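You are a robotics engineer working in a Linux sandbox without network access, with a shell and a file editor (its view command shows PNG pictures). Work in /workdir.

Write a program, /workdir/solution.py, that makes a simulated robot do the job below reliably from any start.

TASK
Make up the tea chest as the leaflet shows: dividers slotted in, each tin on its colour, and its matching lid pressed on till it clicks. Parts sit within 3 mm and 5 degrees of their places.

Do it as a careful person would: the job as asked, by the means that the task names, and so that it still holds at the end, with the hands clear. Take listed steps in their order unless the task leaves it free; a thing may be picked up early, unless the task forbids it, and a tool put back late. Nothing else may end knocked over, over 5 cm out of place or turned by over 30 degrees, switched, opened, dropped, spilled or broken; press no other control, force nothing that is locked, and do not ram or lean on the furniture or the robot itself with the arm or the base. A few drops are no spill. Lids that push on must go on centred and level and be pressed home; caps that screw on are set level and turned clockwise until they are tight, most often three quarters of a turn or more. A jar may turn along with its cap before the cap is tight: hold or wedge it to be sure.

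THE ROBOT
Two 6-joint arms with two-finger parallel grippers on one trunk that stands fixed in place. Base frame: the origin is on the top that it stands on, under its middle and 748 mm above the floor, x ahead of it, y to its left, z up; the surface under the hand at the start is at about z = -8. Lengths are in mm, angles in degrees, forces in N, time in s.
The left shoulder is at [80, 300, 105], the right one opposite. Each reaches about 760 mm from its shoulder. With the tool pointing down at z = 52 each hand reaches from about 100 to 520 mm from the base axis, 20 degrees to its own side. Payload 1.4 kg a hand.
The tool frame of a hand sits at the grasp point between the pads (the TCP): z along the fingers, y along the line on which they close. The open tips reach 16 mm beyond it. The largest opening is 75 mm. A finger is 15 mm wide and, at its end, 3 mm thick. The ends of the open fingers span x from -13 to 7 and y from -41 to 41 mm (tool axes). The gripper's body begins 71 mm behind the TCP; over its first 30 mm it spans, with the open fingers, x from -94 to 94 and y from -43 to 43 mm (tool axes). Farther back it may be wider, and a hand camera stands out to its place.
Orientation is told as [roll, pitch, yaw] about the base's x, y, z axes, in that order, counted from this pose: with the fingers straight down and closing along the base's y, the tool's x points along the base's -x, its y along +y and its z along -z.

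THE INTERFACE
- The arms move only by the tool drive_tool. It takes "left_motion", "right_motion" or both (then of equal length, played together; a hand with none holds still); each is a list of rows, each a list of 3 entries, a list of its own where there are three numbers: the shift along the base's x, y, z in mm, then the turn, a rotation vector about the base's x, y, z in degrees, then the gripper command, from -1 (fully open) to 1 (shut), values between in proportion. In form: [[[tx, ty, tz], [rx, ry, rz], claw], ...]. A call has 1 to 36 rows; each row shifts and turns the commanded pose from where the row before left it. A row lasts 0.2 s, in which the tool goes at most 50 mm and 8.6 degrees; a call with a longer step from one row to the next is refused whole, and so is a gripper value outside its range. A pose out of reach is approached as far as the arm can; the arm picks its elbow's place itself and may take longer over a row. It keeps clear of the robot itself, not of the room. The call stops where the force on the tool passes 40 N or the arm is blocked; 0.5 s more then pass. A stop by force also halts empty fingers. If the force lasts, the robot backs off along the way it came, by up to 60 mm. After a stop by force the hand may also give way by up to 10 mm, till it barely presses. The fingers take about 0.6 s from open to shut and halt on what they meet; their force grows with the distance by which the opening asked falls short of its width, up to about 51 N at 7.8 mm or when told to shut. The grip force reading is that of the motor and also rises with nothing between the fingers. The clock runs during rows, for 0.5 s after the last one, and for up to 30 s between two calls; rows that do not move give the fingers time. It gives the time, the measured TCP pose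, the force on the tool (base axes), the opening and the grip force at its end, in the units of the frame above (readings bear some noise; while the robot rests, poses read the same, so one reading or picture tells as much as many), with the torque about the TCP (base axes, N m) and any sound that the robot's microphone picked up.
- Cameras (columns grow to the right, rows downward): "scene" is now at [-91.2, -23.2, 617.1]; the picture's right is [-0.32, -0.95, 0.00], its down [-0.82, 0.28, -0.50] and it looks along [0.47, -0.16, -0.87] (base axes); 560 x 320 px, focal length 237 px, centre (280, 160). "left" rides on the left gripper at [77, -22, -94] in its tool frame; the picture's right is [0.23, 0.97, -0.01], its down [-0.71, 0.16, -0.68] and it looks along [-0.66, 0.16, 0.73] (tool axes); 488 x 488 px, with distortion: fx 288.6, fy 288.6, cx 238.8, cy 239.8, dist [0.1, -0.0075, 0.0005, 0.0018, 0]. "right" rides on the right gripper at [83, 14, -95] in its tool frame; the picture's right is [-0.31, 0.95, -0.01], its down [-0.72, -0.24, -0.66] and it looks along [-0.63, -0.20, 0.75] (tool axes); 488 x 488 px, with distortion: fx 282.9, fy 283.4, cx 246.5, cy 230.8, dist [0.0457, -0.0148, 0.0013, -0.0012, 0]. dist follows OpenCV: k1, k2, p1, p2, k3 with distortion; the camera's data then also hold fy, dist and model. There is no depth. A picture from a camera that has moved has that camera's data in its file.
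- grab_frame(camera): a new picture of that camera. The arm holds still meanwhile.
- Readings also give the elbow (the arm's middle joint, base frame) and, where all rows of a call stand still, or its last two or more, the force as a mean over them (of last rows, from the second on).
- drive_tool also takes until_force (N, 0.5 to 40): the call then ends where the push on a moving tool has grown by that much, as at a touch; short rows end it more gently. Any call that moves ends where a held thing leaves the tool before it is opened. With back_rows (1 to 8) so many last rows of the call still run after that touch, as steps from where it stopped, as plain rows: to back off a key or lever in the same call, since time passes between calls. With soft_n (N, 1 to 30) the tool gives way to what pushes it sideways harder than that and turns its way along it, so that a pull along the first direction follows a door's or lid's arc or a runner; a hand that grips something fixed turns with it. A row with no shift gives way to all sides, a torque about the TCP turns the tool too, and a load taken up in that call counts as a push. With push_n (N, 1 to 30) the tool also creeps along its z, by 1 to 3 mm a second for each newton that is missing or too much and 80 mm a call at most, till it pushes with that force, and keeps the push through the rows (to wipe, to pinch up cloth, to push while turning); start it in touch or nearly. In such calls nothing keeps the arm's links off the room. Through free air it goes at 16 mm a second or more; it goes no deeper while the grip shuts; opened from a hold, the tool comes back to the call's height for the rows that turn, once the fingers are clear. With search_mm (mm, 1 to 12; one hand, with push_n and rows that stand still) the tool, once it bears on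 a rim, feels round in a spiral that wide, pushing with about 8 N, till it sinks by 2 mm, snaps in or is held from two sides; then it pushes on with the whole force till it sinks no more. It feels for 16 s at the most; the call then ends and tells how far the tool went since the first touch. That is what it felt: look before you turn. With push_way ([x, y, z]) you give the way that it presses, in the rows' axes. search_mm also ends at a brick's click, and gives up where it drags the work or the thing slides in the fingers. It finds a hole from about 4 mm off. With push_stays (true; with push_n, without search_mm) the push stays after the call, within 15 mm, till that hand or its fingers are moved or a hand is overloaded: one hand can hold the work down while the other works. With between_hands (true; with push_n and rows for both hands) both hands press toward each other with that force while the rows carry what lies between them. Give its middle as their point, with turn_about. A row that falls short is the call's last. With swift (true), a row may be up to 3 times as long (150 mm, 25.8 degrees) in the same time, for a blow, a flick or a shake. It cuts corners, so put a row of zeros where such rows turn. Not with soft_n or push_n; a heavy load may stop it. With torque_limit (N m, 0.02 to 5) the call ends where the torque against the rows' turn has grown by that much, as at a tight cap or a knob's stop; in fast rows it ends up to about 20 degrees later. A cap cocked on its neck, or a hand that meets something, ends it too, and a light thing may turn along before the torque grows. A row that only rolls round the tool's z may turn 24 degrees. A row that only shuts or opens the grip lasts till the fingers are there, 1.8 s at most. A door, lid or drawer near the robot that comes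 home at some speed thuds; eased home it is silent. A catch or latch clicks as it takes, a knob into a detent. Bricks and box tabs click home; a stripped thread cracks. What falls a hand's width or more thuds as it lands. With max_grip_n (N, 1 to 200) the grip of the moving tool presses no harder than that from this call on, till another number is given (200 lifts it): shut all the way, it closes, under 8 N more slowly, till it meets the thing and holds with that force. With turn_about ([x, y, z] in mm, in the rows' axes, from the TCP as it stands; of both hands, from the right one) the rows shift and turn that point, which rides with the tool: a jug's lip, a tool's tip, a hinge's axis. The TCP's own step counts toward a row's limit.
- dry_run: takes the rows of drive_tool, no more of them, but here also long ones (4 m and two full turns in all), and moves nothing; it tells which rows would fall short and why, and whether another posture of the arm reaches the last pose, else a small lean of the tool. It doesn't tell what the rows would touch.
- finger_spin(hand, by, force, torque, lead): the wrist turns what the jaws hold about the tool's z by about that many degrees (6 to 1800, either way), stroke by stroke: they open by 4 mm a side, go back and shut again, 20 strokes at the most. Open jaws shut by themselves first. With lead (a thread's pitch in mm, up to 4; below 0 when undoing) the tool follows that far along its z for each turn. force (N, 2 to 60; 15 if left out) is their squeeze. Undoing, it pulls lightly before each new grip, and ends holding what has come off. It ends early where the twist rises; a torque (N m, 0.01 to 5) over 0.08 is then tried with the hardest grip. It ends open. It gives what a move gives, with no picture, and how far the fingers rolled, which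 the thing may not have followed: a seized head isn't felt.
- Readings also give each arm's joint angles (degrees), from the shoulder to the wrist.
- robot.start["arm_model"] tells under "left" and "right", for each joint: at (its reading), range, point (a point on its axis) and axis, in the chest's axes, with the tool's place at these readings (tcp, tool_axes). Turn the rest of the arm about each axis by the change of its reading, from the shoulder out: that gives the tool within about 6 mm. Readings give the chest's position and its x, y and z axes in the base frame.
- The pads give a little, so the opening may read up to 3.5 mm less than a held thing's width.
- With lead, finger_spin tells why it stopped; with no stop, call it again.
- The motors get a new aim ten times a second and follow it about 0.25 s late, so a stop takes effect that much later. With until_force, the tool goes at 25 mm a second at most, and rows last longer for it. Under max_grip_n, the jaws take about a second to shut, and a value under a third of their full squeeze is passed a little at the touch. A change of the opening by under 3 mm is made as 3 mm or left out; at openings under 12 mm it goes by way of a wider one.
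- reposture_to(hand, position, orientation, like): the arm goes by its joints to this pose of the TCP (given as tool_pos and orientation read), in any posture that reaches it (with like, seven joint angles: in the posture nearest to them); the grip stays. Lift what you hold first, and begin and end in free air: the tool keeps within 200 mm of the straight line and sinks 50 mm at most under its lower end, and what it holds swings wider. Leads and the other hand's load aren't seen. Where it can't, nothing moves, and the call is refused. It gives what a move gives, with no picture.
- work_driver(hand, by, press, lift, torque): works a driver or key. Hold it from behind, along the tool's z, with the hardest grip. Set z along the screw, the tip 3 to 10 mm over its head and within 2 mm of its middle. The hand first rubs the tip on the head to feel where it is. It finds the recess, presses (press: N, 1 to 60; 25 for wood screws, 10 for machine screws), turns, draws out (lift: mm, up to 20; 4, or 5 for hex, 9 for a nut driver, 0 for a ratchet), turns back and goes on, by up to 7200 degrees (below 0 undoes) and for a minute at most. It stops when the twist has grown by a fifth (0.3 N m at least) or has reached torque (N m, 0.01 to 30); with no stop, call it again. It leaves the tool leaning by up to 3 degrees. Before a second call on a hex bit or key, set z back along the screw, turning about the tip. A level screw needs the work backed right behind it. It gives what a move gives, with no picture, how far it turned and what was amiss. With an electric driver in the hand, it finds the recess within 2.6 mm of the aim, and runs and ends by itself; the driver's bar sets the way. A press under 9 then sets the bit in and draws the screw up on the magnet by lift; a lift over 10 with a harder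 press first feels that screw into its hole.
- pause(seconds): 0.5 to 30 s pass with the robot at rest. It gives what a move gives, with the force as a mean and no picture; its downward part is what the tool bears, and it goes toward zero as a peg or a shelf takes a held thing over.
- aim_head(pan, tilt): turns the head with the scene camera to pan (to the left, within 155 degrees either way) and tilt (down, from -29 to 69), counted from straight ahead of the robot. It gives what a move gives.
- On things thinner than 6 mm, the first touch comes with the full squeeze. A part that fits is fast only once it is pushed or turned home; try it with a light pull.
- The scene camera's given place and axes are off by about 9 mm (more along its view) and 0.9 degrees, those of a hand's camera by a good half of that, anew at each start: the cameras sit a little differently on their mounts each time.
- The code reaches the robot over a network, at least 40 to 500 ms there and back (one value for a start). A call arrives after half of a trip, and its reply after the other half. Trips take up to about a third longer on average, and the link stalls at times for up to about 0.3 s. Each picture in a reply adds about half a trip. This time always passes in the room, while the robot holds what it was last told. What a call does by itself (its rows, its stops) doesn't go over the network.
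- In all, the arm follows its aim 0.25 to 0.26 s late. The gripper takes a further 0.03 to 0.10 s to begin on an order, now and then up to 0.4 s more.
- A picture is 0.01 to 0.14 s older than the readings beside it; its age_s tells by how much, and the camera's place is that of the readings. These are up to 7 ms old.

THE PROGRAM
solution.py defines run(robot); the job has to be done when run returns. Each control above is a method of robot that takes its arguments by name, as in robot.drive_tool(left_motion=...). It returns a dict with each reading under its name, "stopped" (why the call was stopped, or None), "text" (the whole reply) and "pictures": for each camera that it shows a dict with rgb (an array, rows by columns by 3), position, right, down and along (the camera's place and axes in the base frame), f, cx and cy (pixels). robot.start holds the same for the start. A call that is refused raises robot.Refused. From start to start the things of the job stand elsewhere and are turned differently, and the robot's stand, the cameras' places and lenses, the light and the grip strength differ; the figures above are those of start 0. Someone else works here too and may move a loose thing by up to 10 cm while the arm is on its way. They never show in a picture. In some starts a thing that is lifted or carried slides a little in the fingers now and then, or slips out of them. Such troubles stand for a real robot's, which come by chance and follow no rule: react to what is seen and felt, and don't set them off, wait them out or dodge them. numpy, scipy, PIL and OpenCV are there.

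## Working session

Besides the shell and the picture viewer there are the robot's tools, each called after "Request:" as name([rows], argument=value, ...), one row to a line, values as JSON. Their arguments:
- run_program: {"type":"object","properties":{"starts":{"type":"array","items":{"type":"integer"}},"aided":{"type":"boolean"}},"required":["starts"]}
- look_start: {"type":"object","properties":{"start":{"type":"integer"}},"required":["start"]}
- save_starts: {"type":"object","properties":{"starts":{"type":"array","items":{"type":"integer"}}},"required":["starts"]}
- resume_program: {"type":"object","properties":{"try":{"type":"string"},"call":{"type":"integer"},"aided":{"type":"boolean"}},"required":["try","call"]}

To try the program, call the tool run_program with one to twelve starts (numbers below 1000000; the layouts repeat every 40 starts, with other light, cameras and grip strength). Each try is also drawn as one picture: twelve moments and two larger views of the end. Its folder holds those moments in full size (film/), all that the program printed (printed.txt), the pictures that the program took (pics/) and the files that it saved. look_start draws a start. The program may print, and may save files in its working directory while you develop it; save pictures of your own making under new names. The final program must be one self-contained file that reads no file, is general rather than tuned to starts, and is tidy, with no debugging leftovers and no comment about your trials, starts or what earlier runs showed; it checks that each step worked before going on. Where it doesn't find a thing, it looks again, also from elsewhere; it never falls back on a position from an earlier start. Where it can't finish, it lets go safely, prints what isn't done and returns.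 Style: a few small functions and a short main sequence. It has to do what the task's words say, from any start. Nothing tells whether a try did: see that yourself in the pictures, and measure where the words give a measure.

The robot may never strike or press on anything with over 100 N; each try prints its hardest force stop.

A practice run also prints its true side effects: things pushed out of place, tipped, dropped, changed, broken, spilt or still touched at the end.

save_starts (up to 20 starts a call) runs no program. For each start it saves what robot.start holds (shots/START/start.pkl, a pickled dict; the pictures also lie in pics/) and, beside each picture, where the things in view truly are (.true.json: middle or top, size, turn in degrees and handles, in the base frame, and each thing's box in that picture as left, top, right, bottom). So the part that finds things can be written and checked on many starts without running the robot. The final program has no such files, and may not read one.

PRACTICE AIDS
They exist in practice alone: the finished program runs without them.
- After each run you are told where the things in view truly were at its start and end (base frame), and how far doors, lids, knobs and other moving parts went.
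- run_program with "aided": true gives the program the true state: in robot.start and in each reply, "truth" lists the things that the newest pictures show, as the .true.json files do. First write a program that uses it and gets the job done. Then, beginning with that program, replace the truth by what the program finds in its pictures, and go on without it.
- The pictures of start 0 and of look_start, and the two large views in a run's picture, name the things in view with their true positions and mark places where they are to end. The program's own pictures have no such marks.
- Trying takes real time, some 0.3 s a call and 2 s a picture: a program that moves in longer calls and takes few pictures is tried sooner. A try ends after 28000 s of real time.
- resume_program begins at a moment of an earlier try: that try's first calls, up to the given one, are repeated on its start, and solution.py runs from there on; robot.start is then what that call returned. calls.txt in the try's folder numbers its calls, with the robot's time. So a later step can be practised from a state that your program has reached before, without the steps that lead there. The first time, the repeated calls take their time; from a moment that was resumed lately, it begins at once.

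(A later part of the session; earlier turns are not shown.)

View /workdir/pics/m.png

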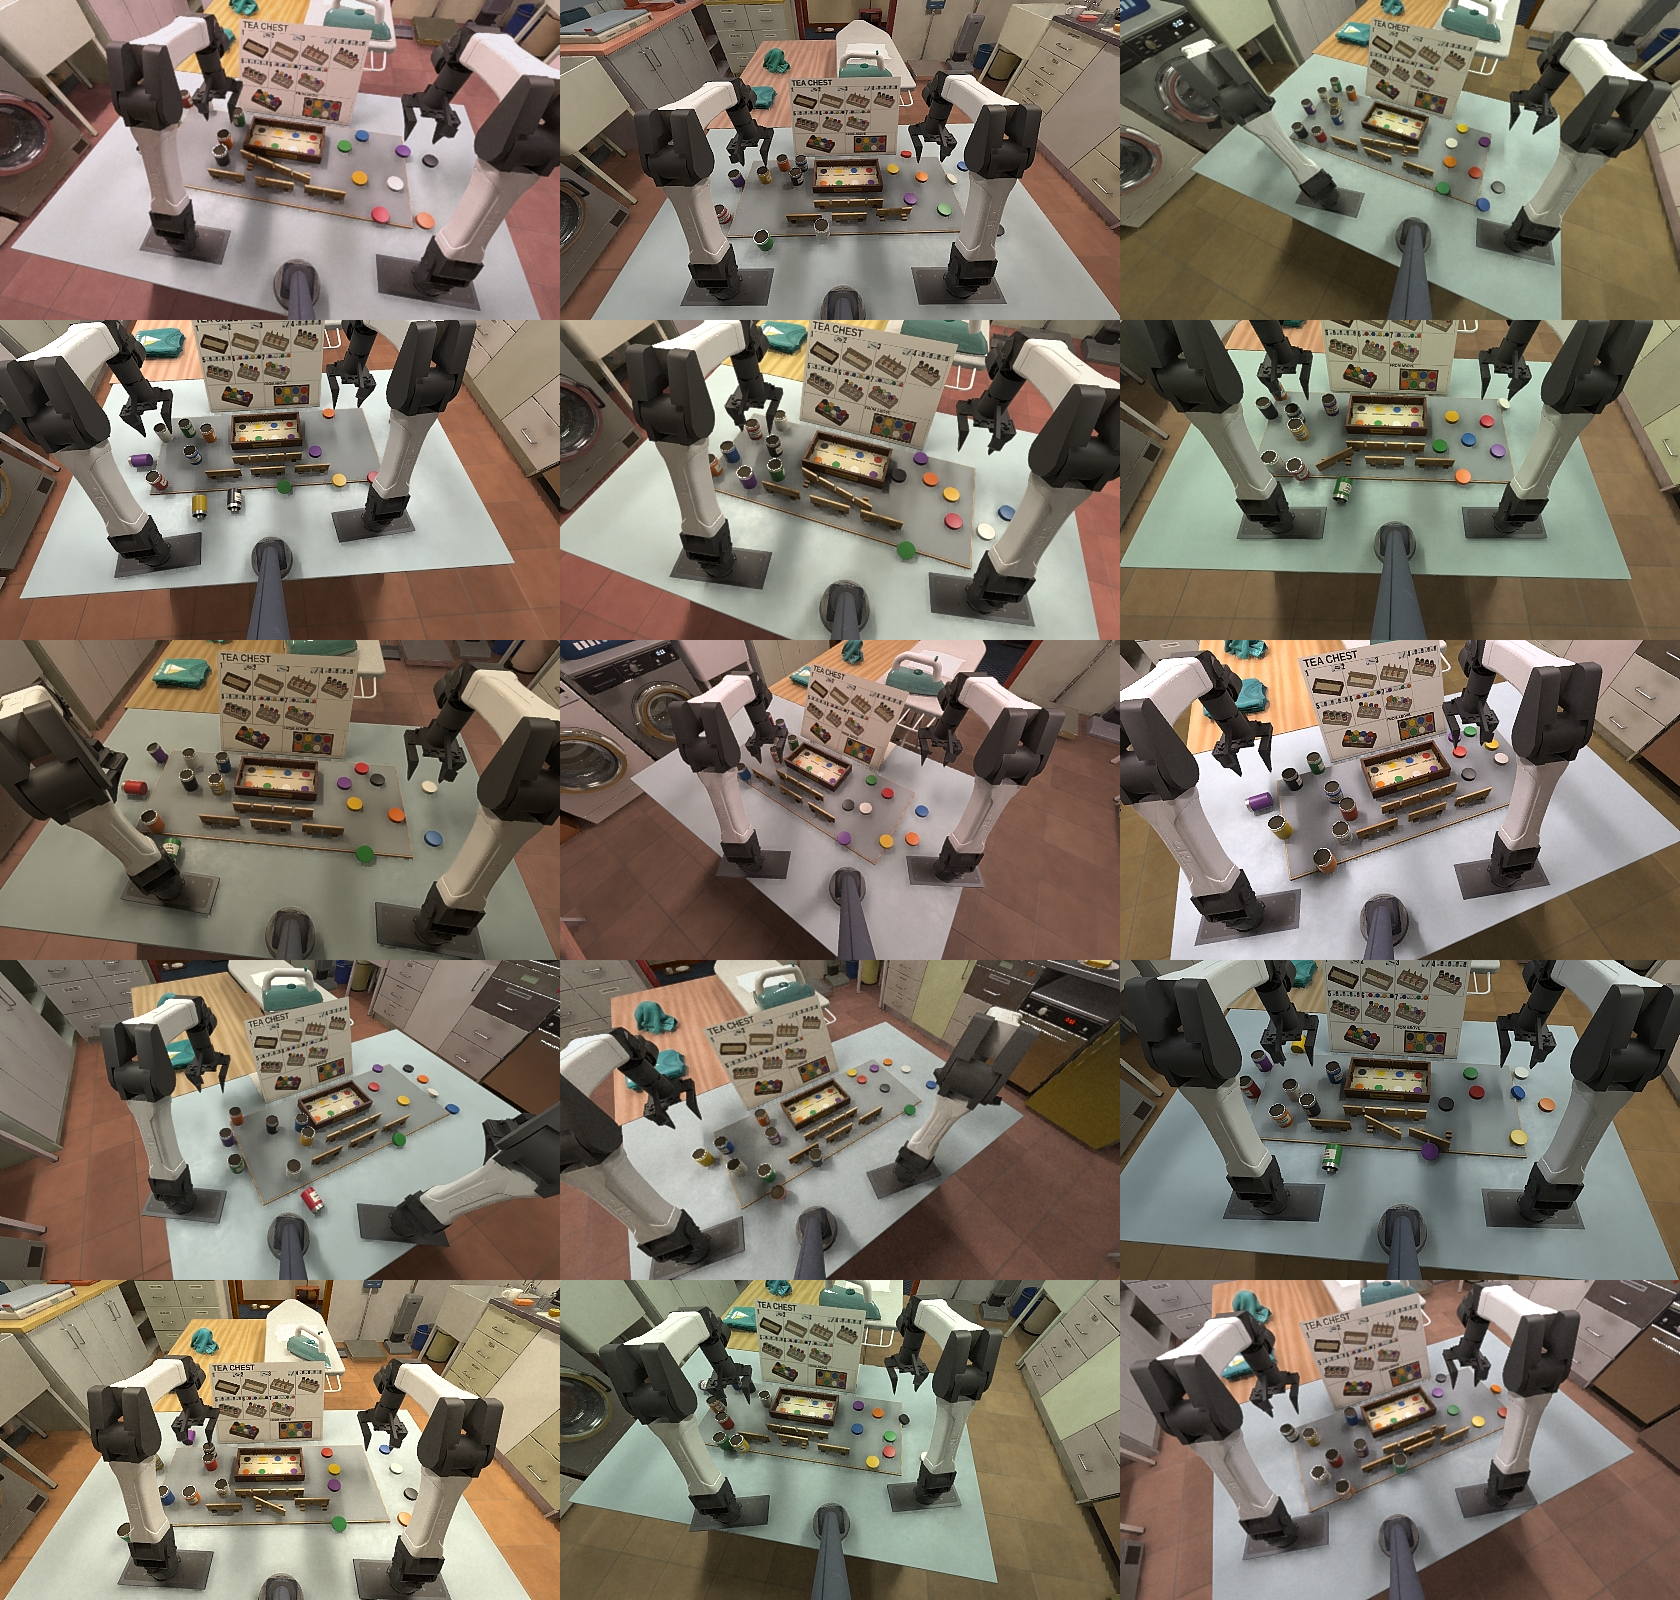

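View /workdir/pics/m2.png

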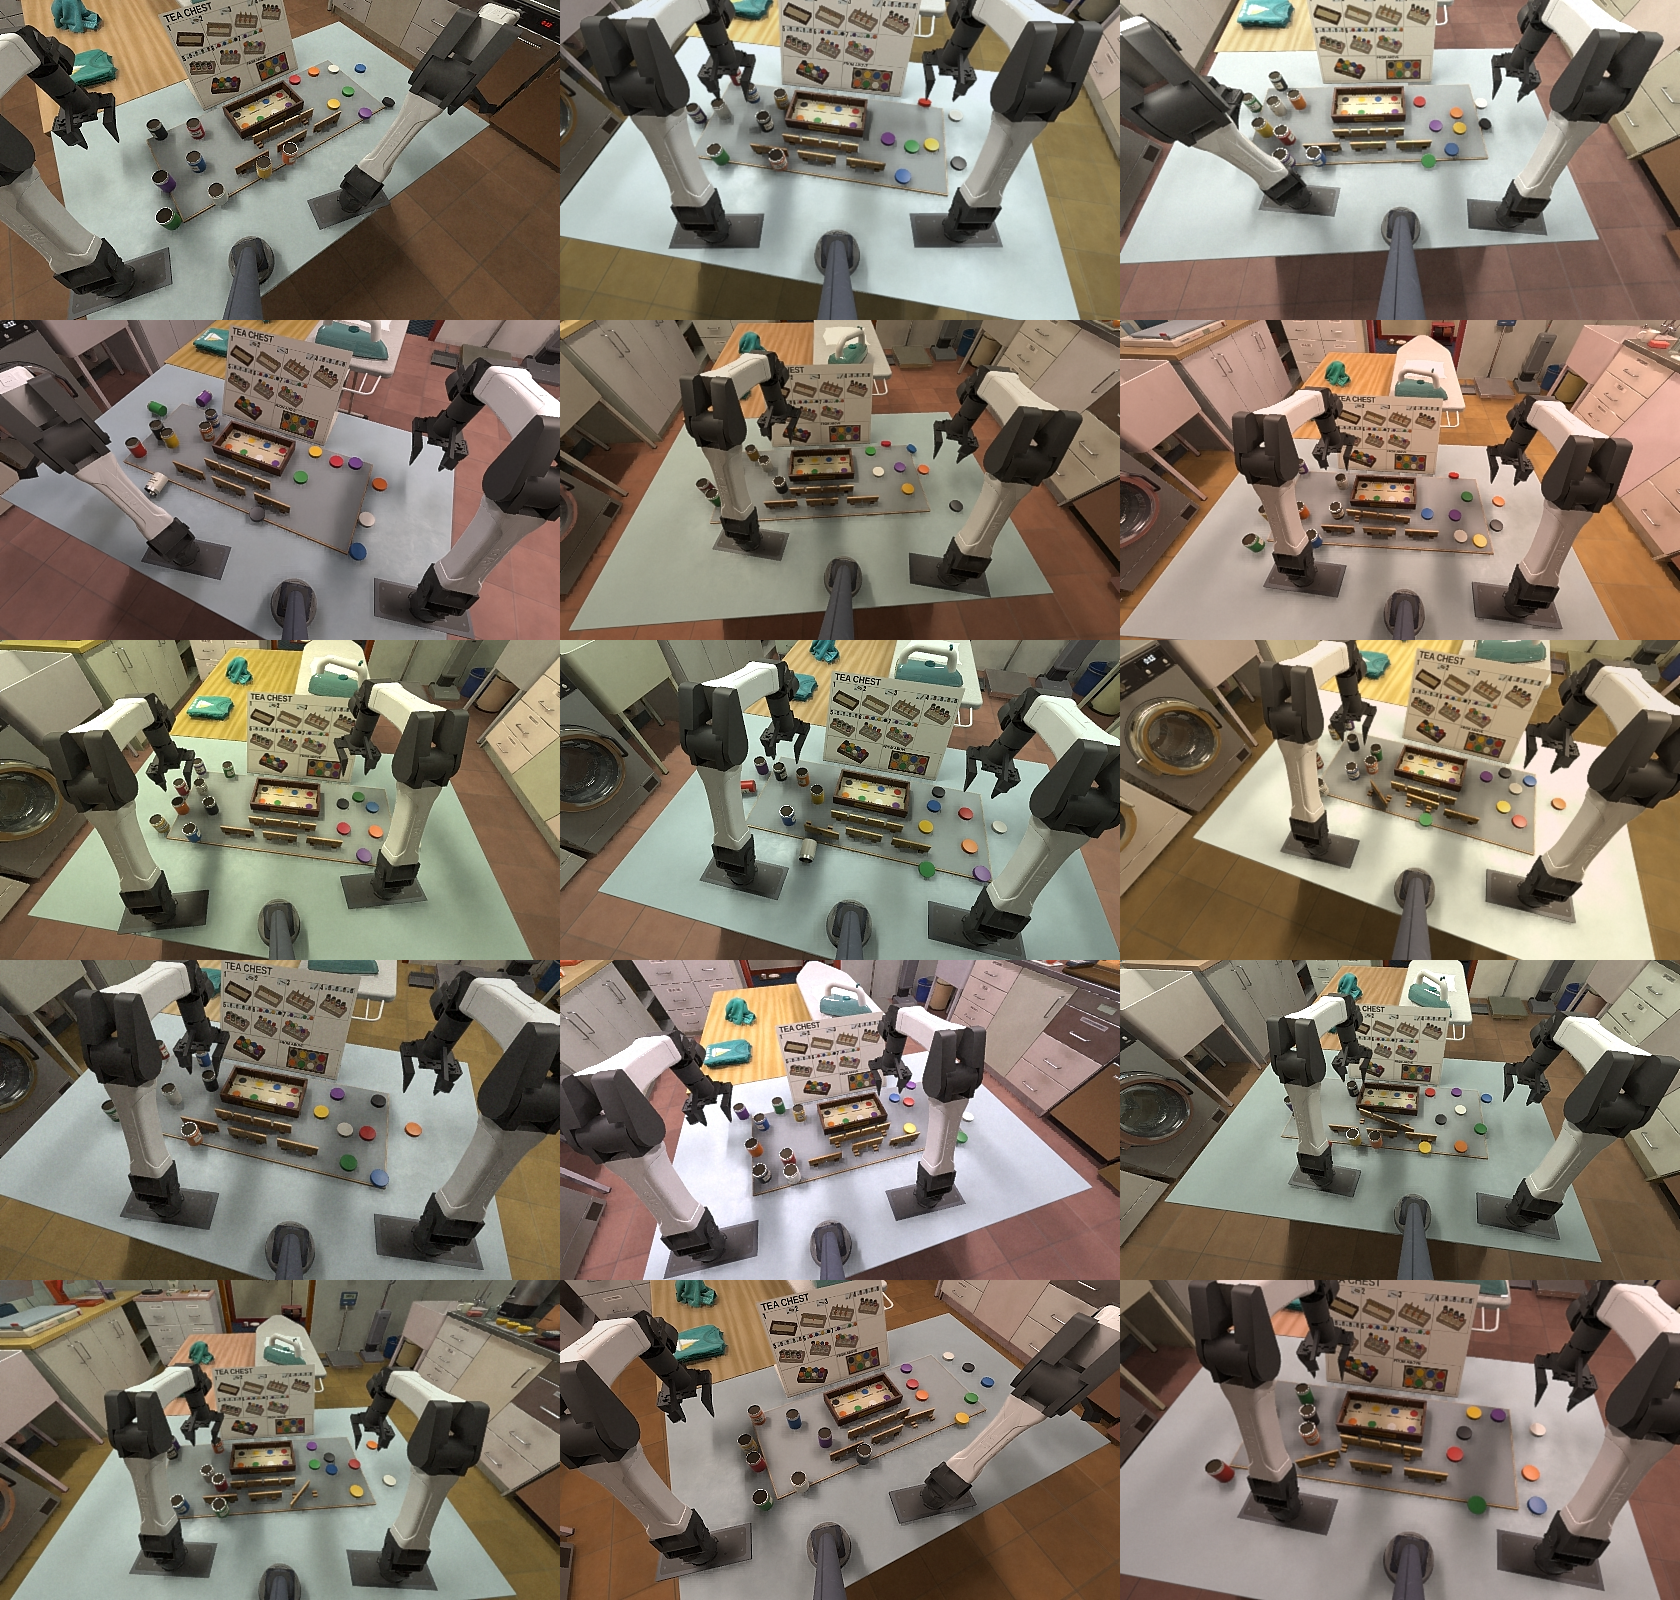

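```bash
cd /workdir; cat > solution.py <<'EOF'
import numpy as np, pickle, time
from scipy.spatial.transform import Rotation as Rot
D = np.diag([-1.,1,-1])
def pose(r,h):
    return np.array(r[h+'_tool_pos']), Rot.from_euler('xyz',r[h+'_orientation'],degrees=True).as_matrix()@D
def run(robot):
    st = robot.start
    print([k for k in st])
    cmd={h:pose(st,h) for h in('left','right')}
    log=[]
    def go(h,p,rpy,g=-1,show=False):
        p0,R0=cmd[h]; R=Rot.from_euler('xyz',rpy,degrees=True).as_matrix()@D
        d=np.array(p)-p0; w=Rot.from_matrix(R@R0.T).as_rotvec(degrees=True)
        n=int(max(np.linalg.norm(d)/25,np.linalg.norm(w)/6))+2
        t=time.time()
        r=robot.drive_tool(**{h+'_motion':[[list(d/n),list(w/n),g]]*n})
        cmd[h]=(np.array(p,float),R)
        print(h,p,rpy,'->',r[h+'_tool_pos'],r[h+'_orientation'],r[h+'_contact_force'],r[h+'_joint angles'],r['stopped'],list(r['pictures']),round(time.time()-t,1),r['clock'])
        if show: print(r['text'], list(r))
        return r
    def pic(c):
        t=time.time()
        r=robot.grab_frame(camera=c); log.append(r); print('pic',c,round(time.time()-t,1),list(r) if len(log)==1 else '')
    go('left',[330,100,150],[0,0,0],show=True); pic('left'); pic('scene')
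    go('left',[370,55,100],[0,0,0]); pic('left')
    go('left',[370,55,85],[0,0,0]); pic('left')
    go('left',[360,20,85],[0,0,-90]); pic('left')
    go('left',[360,-10,85],[0,0,-90]); pic('left'); pic('scene')
    go('left',[250,55,100],[0,0,-90]); pic('left')
    go('left',[230,55,90],[0,0,0]); pic('left')
    go('left',[330,100,160],[0,-40,0]); pic('left')
    go('left',[300,270,130],[0,0,0]); pic('left')
    go('right',[330,-200,110],[0,0,0]); pic('right')
    go('right',[330,-200,110],[0,0,0],0); pic('right')
    go('right',[330,-200,110],[0,0,0],1); pic('right')
    for i in range(1,6): go('right',[330+i,-200,110],[0,0,0],1)
    for i in range(4,-3,-1): go('right',[330+i,-200,110],[0,0,0],1)
    for i in range(1,6): go('right',[328,-200+i,110],[0,0,0],1)
    print(robot.dry_run(right_motion=[[[300,0,0],[0,0,0],1]])['text'])
    pickle.dump(log,open('log.pkl','wb'))
EOF
```

```text
(no output)
```

Request:
run_program(starts=[6], aided=true)

```text
start 6: the program ran to its end; ended at 44 s after 44 calls; force stops 0; side effects: none; picture: runs/005_start6/film.png
truly, at the start (base frame, mm): long divider middle [275.0, 52.0, 23.0], turned 94.0 degrees; short divider middle [216.0, 186.0, 23.0], turned 94.0 degrees; short divider middle [227.0, 48.0, 23.0], turned 94.0 degrees; short divider middle [254.0, -88.0, 23.0], turned 94.0 degrees; black tea tin middle [458.0, 386.0, 32.0], turned -83.0 degrees; yellow tea tin middle [293.0, 323.0, 32.0], turned 173.0 degrees; blue tea tin middle [285.0, 231.0, 32.0], turned 153.0 degrees; orange tea tin middle [444.0, 264.0, 32.0], turned 41.0 degrees; green tea tin middle [329.0, 452.0, 22.0], turned 15.0 degrees; white tea tin middle [354.0, 298.0, 32.0], turned -12.0 degrees; black tin lid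 middle [331.0, -377.0, -1.0], turned -175.0 degrees; yellow tin lid middle [466.0, -286.0, 10.0], turned 42.0 degrees; blue tin lid middle [339.0, -263.0, 10.0], turned -141.0 degrees; red tin lid middle [299.0, -178.0, 10.0], turned 158.0 degrees; orange tin lid middle [482.0, -372.0, -1.0], turned -123.0 degrees; green tin lid middle [192.0, -80.0, 10.0], turned -163.0 degrees
truly, at the end (base frame, mm): long divider middle [275.0, 52.0, 23.0], turned 94.0 degrees; short divider middle [216.0, 186.0, 23.0], turned 94.0 degrees; short divider middle [227.0, 48.0, 23.0], turned 94.0 degrees; short divider middle [254.0, -88.0, 23.0], turned 94.0 degrees; black tea tin middle [458.0, 386.0, 32.0], turned -83.0 degrees; yellow tea tin middle [293.0, 323.0, 32.0], turned 173.0 degrees; blue tea tin middle [285.0, 231.0, 32.0], turned 153.0 degrees; red tea tin middle [247.0, 452.0, 22.0], turned -104.0 degrees; orange tea tin middle [444.0, 264.0, 32.0], turned 41.0 degrees; green tea tin middle [329.0, 452.0, 22.0], turned 15.0 degrees; white tea tin middle [354.0, 298.0, 32.0], turned -12.0 degrees; black tin lid middle [331.0, -377.0, -1.0], turned -175.0 degrees; yellow tin lid middle [466.0, -286.0, 10.0], turned 42.0 degrees; blue tin lid middle [339.0, -263.0, 10.0], turned -141.0 degrees; red tin lid middle [299.0, -178.0, 10.0], turned 158.0 degrees; orange tin lid middle [482.0, -372.0, -1.0], turned -123.0 degrees
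1, 0.5] [17.5, 13.8, 0.0, 93.4, 74.1, 89.1, 17.0] None [] 0.6 28.6
right [333, -200, 110] [0, 0, 0] -> [329.6, -199.0, 107.3] [0.4, 1.5, 0.5] [2.7, -0.4, -0.8] [17.5, 13.8, 0.0, 93.4, 74.1, 89.1, 17.0] None [] 0.5 29.6
right [334, -200, 110] [0, 0, 0] -> [329.7, -199.6, 107.3] [0.4, 1.5, 0.4] [0.6, -0.6, -1.6] [17.3, 13.8, 0.0, 93.4, 74.1, 89.2, 17.0] None [] 0.5 30.6
right [335, -200, 110] [0, 0, 0] -> [329.7, -199.6, 107.3] [0.4, 1.5, 0.4] [-0.8, 0.5, -1.0] [17.3, 13.8, 0.0, 93.4, 74.1, 89.2, 17.0] None [] 0.5 31.5
right [334, -200, 110] [0, 0, 0] -> [329.7, -199.6, 107.3] [0.4, 1.5, 0.4] [-0.2, -0.6, -1.2] [17.3, 13.8, 0.0, 93.4, 74.1, 89.2, 17.0] None [] 0.5 32.5
right [333, -200, 110] [0, 0, 0] -> [329.7, -199.3, 107.3] [0.4, 1.5, 0.4] [1.0, 0.5, -1.2] [17.4, 13.8, 0.0, 93.4, 74.1, 89.1, 17.0] None [] 0.5 33.5
right [332, -200, 110] [0, 0, 0] -> [329.6, -199.1, 107.4] [0.4, 1.5, 0.4] [2.2, 1.0, -0.3] [17.4, 13.8, 0.0, 93.4, 74.1, 89.1, 17.0] None [] 0.6 34.5
right [331, -200, 110] [0, 0, 0] -> [329.6, -199.0, 107.4] [0.4, 1.5, 0.5] [4.3, 0.5, 1.4] [17.5, 13.8, 0.0, 93.4, 74.1, 89.1, 17.0] None [] 0.5 35.5
right [330, -200, 110] [0, 0, 0] -> [329.5, -198.8, 107.5] [0.4, 1.5, 0.5] [5.8, 2.0, 1.8] [17.5, 13.8, 0.0, 93.4, 74.1, 89.1, 17.0] None [] 0.5 36.5
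right [329, -200, 110] [0, 0, 0] -> [329.5, -198.7, 107.6] [0.4, 1.4, 0.5] [6.7, 2.8, 3.0] [17.5, 13.8, 0.0, 93.4, 74.1, 89.1, 17.0] None [] 0.5 37.4
right [328, -200, 110] [0, 0, 0] -> [328.3, -199.3, 107.3] [0.4, 1.5, 0.5] [7.5, 1.1, 2.4] [17.5, 13.6, 0.0, 93.6, 74.1, 89.1, 17.0] None [] 0.5 38.4
right [328, -199, 110] [0, 0, 0] -> [328.2, -198.9, 107.3] [0.4, 1.5, 0.3] [6.5, 1.5, 1.5] [17.6, 13.6, 0.0, 93.6, 74.1, 89.1, 17.2] None [] 0.5 39.5
right [328, -198, 110] [0, 0, 0] -> [328.2, -198.4, 107.4] [0.4, 1.5, 0.2] [7.4, 1.0, 0.6] [17.6, 13.6, 0.0, 93.6, 74.1, 89.1, 17.5] None [] 0.6 40.5
right [328, -197, 110] [0, 0, 0] -> [327.9, -197.9, 107.0] [0.4, 1.5, 0.1] [6.9, 1.0, 1.3] [17.7, 13.6, 0.0, 93.7, 74.1, 89.1, 17.6] None [] 0.5 41.5
right [328, -196, 110] [0, 0, 0] -> [327.3, -196.1, 107.0] [0.4, 1.5, 0.2] [5.0, 0.1, 0.5] [18.0, 13.6, 0.0, 93.7, 74.1, 89.1, 17.8] None [] 0.5 42.5
right [328, -195, 110] [0, 0, 0] -> [327.2, -195.8, 106.9] [0.4, 1.5, 0.1] [4.3, -0.4, 0.7] [18.1, 13.6, 0.0, 93.7, 74.1, 89.1, 18.0] None [] 0.5 43.4
right hand would fall short: row 1 (row 1: joint 4 at its end (1 is at the shoulder); short by 179.0 mm and 0.0 degrees; no clear posture reaches the last pose from here)
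```

```bash
cd /workdir; ls runs/005_start6 runs/005_start6/pics runs/005_start6/film | tr '\n' ' '; head -48 runs/005_start6/printed.txt | cut -c1-400; head -3 runs/005_start6/calls.txt | cut -c1-300
```

```text
runs/005_start6: calls.txt film film.png log.pkl pics printed.txt solution.py  runs/005_start6/film: 00_0s.png 01_3s.png 02_9s.png 03_9s.png 04_11s.png 05_17s.png 06_22s.png 07_28s.png 08_34s.png 09_34s.png 10_40s.png 11_44s.png  runs/005_start6/pics: 000_left.json 000_left.png 000_right.json 000_right.png 000_scene.json 000_scene.png 002_left.json 002_left.png 003_scene.json 003_scene.png 005_left.json 005_left.png 007_left.json 007_left.png 010_left.json 010_left.png 012_left.json 012_left.png 013_scene.json 013_scene.png 015_left.json 015_left.png 018_left.json 018_left.png 020_left.json 020_left.png 022_left.json 022_left.png 025_right.json 025_right.png 027_right.json 027_right.png 029_right.json 029_right.png ['stopped', 'text', 'clock', 'left_tool_pos', 'left_orientation', 'left_contact_force', 'left_torque', 'left_opening', 'left_grip_force', 'left_joint angles', 'left_elbow', 'right_tool_pos', 'right_orientation', 'right_contact_force', 'right_torque', 'right_opening', 'right_grip_force', 'right_joint angles', 'right_elbow', 'chest position', 'chest axes', 'head pan, tilt', 'truth', 'pictures', 'arm
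left [330, 100, 150] [0, 0, 0] -> [328.4, 99.3, 150.0] [-1.2, -0.2, -1.1] [-6.2, 3.8, -4.1] [32.4, 22.2, 0.0, 72.2, 84.8, 89.1, 31.3] None [] 1.3 2.6
clock: 2.6
left_tool_pos: [328.4, 99.3, 150.0]
left_orientation: [-1.2, -0.2, -1.1]
left_contact_force: [-6.2, 3.8, -4.1]
left_torque: [-0.08, -0.06, -0.1]
left_opening: 74.9
left_grip_force: 0.1
left_joint angles: [32.4, 22.2, 0.0, 72.2, 84.8, 89.1, 31.3]
left_elbow: [161.1, 235.8, 349.9]
right_tool_pos: [398.6, -293.2, 123.5]
right_orientation: [0.9, 0.5, -0.3]
right_contact_force: [0.6, 0.0, -0.1]
right_torque: [0.02, -0.03, -0.02]
right_opening: 74.9
right_grip_force: 0.0
right_joint angles: [0.6, 25.4, 0.0, 73.8, 81.3, 89.1, 0.9]
right_elbow: [193.1, -299.1, 343.0]
left joints allow a turn about the tool's z of: [160.0, -80.0]
chest position: [0.1, 0.0, 105.2]
chest axes: [[1.0, 0.0, 0.0], [0.0, 1.0, 0.0], [0.0, 0.0, 1.0]]
head pan, tilt: [10.5, 61.0] ['stopped', 'text', 'clock', 'left_tool_pos', 'left_orientation', 'left_contact_force', 'left_torque', 'left_opening', 'left_grip_force', 'left_joint angles', 'left_elbow', 'right_tool_pos', 'right_orientation', 'right_contact_force', 'right_torque', 'right_opening', 'right_grip_force', 'right_joint angles', 'right_elbow', "left joints allow a turn about the tool's z o
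pic left 0.5 ['stopped', 'text', 'taken', 'truth', 'pictures']
pic scene 0.3 
left [370, 55, 100] [0, 0, 0] -> [362.9, 60.2, 102.8] [-0.2, 1.0, -0.3] [-7.5, 6.1, -4.0] [34.4, 35.6, 0.0, 63.1, 82.1, 89.3, 34.1] None [] 0.8 4.4
pic left 0.5 
left [370, 55, 85] [0, 0, 0] -> [368.9, 55.9, 96.5] [-1.1, -0.3, -0.2] [1.0, 0.2, 3.4] [34.4, 35.6, 0.0, 64.3, 79.2, 89.3, 34.2] None [] 0.5 5.5
pic left 0.5 
left [360, 20, 85] [0, 0, -90] -> [360.4, 17.8, 87.7] [-0.2, -0.8, -87.6] [4.3, -3.8, 2.3] [46.9, 40.6, 0.0, 57.9, 81.0, 89.3, -40.6] None [] 1.8 9.4
pic left 0.7 
left [360, -10, 85] [0, 0, -90] -> [362.1, -10.5, 88.9] [0.5, -1.7, -90.3] [-7.5, 10.1, -4.5] [49.3, 46.2, 0.0, 47.9, 84.4, 89.3, -41.0] None [] 0.6 10.8
pic left 0.5 
pic scene 0.3 
left [250, 55, 100] [0, 0, -90] -> [250.5, 55.1, 95.9] [-1.5, 0.9, -90.4] [5.0, -5.0, 2.2] [56.2, 17.9, 0.0, 90.6, 73.1, 89.2, -34.2] None [] 1.0 13.0
pic left 0.5 
left [230, 55, 90] [0, 0, 0] -> [227.8, 51.9, 87.4] [0.5, 1.4, -2.5] [4.5, -5.5, 1.9] [49.4, 13.9, 0.0, 97.8, 69.7, 89.3, 46.8] None [] 1.8 16.9
pic left 0.5 
left [330, 100, 160] [0, -40, 0] -> [325.7, 94.7, 157.2] [-0.5, -37.6, 0.1] [2.4, -4.5, 3.4] [45.7, -4.8, 0.0, 105.7, 50.6, 115.5, 39.1] None [] 1.1 19.2
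pic left 0.7 
left [300, 270, 130] [0, 0, 0] -> [301.0, 269.6, 129.5] [1.0, -1.0, 0.9] [-6.5, -0.7, -3.5] [6.6, 2.3, 0.0, 101.1, 75.8, 91.1, 7.5] None [] 1.2 21.8
pic left 0.6 
right [330, -200, 110] [0, 0, 0] -> [328.1, -200.4, 107.9] [0.3, 1.8, 1.4] [6.4, 1.5, 1.4] [17.5, 13.8, 0.0, 93.3, 74.6, 89.2, 16.1] None [] 0.9 23.9
pic right 0.5 
right [330, -200, 110] [0, 0, 0] -> [329.2, -199.1, 107.7] [0.4, 1.5, 0.5] [5.2, 1.8, 1.7] [17.5, 13.8, 0.0, 93.3, 74.2, 89.1, 17.0] None [] 0.6 25.2
pic right 0.4 
right [330, -200, 110] [0, 0, 0] -> [329.6, -199.0, 107.5] [0.4, 1.5, 0.4] [4.6, 1.8, 0.8] [17.5, 13.8, 0.0, 93.4, 74.1, 89.1, 17.0] None [] 0.6 26.5
pic right 0.4 
1 2.6 s drive_tool
2 2.6 s grab_frame
3 2.8 s grab_frame
```

View /workdir/runs/005_start6/film.png

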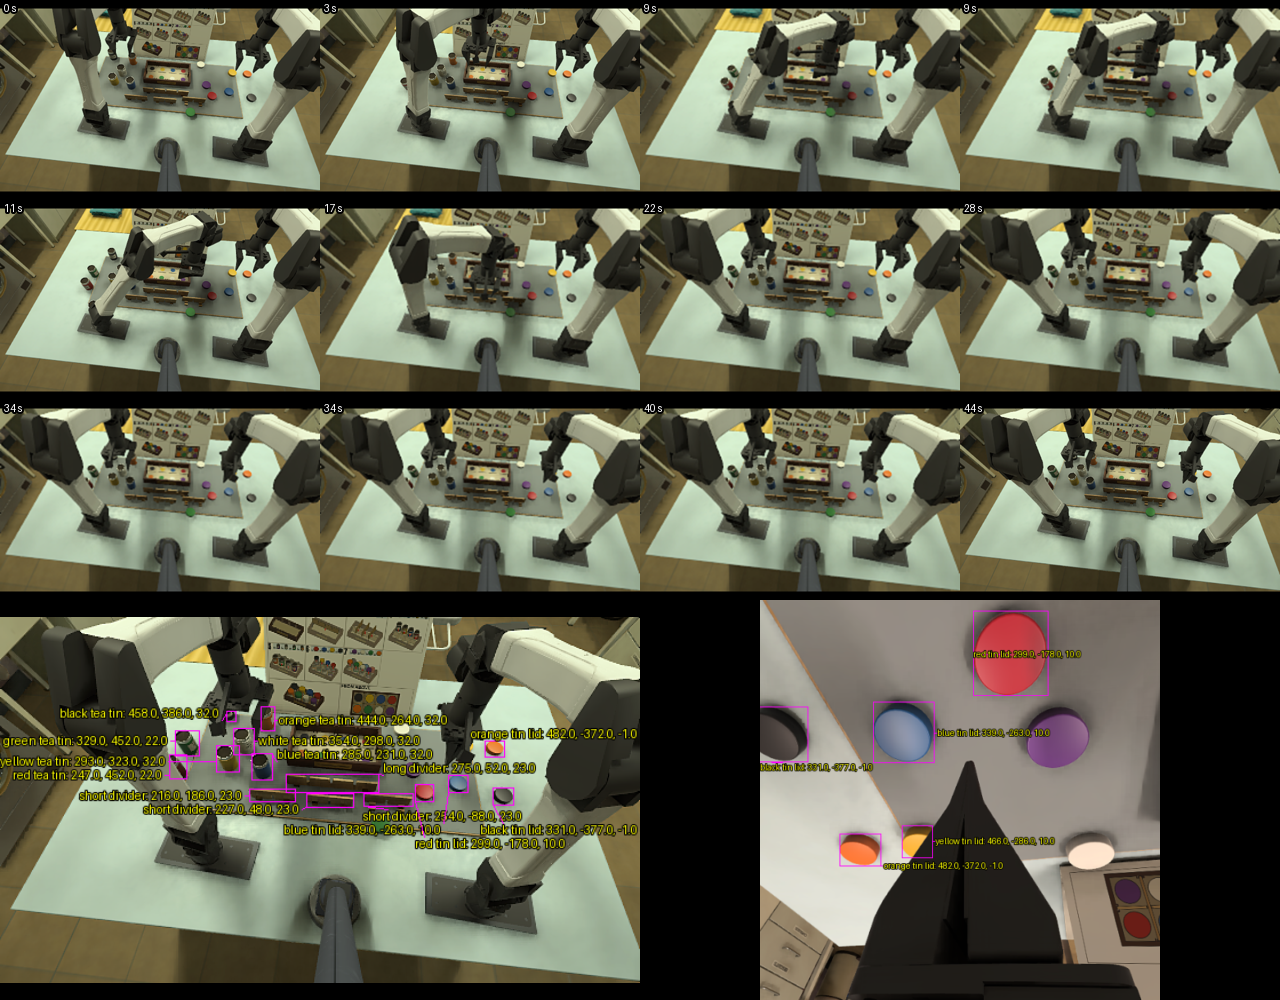

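```bash
cd /workdir; mkdir -p tools; cat > tools/mont.py <<'EOF'
import sys,cv2,numpy as np,glob
# mont.py run cols scale n1 n2 ...
run=glob.glob(f'/workdir/runs/{int(sys.argv[1]):03d}_*')[0]; cols=int(sys.argv[2]); sc=float(sys.argv[3])
ims=[]
for n in sys.argv[4:]:
    f=sorted(glob.glob(f'{run}/pics/{int(n):03d}_*.png'))[0]
    im=cv2.imread(f)
    if 'scene' in f: im=cv2.copyMakeBorder(im[:,36:524],84,84,0,0,cv2.BORDER_CONSTANT)
    else: im=im[::-1,::-1]
    im=cv2.resize(im,None,fx=sc,fy=sc,interpolation=cv2.INTER_CUBIC if sc>1 else cv2.INTER_AREA)
    im=(255*(im/255.)**0.75).astype(np.uint8)
    cv2.putText(im,n,(4,16),0,0.55,(0,255,255),2); ims.append(im)
while len(ims)%cols: ims.append(ims[0]*0)
cv2.imwrite('/workdir/pics/m.png',np.vstack([np.hstack(ims[i:i+cols]) for i in range(0,len(ims),cols)]))
EOF
python3 tools/mont.py 5 3 1.2 2 7 10 12 15 18 20 22 25
```

```text
(no output)
```

View /workdir/pics/m.png

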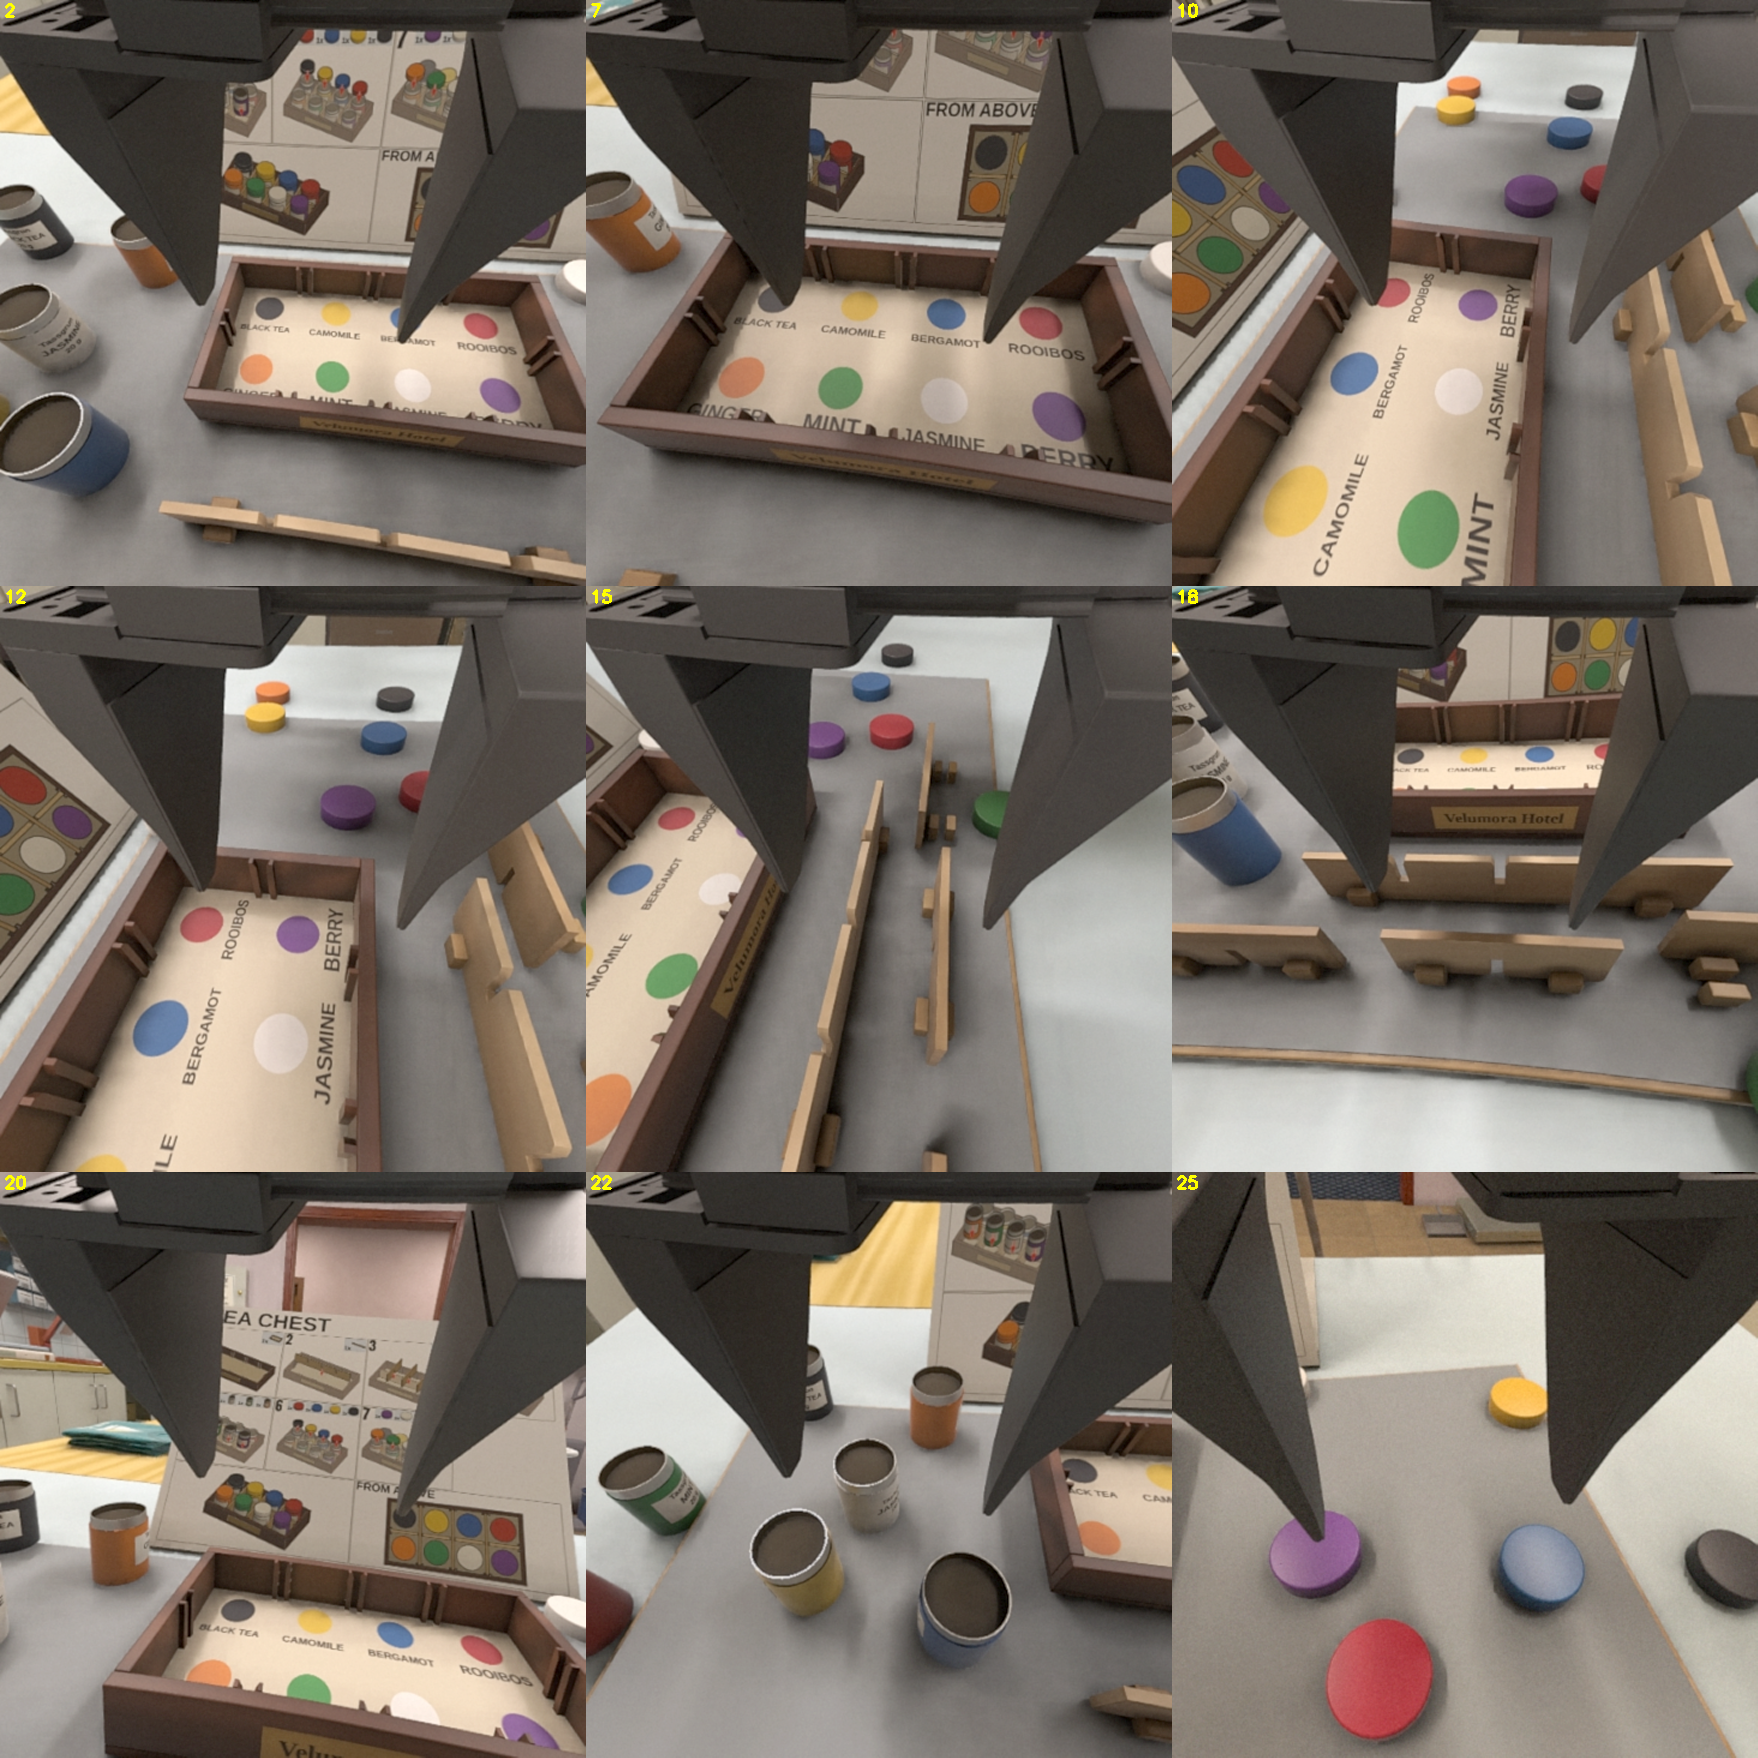

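```bash
cd /workdir; cat > tools/crop.py <<'EOF'
import sys,cv2,numpy as np,glob
# crop.py run cols size n,x,y,half ...  (x,y in the turned picture)
run=glob.glob(f'/workdir/runs/{int(sys.argv[1]):03d}_*')[0]; cols=int(sys.argv[2]); S=int(sys.argv[3])
ims=[]
for a in sys.argv[4:]:
    n,x,y,h=map(int,a.split(','))
    f=sorted(glob.glob(f'{run}/pics/{n:03d}_*.png'))[0]
    im=cv2.imread(f)
    if 'scene' not in f: im=im[::-1,::-1]
    im=cv2.copyMakeBorder(im,h,h,h,h,cv2.BORDER_CONSTANT)[y:y+2*h,x:x+2*h]
    im=cv2.resize(im,(S,S),interpolation=cv2.INTER_CUBIC)
    im=(255*(im/255.)**0.6).astype(np.uint8)
    cv2.putText(im,a,(4,16),0,0.55,(0,255,255),2); ims.append(im)
while len(ims)%cols: ims.append(ims[0]*0)
cv2.imwrite('/workdir/pics/m.png',np.vstack([np.hstack(ims[i:i+cols]) for i in range(0,len(ims),cols)]))
EOF
python3 tools/crop.py 5 3 480 12,220,245,35 12,55,425,45 12,415,310,70 18,270,280,70 22,315,350,55 20,300,210,110
```

```text
(no output)
```

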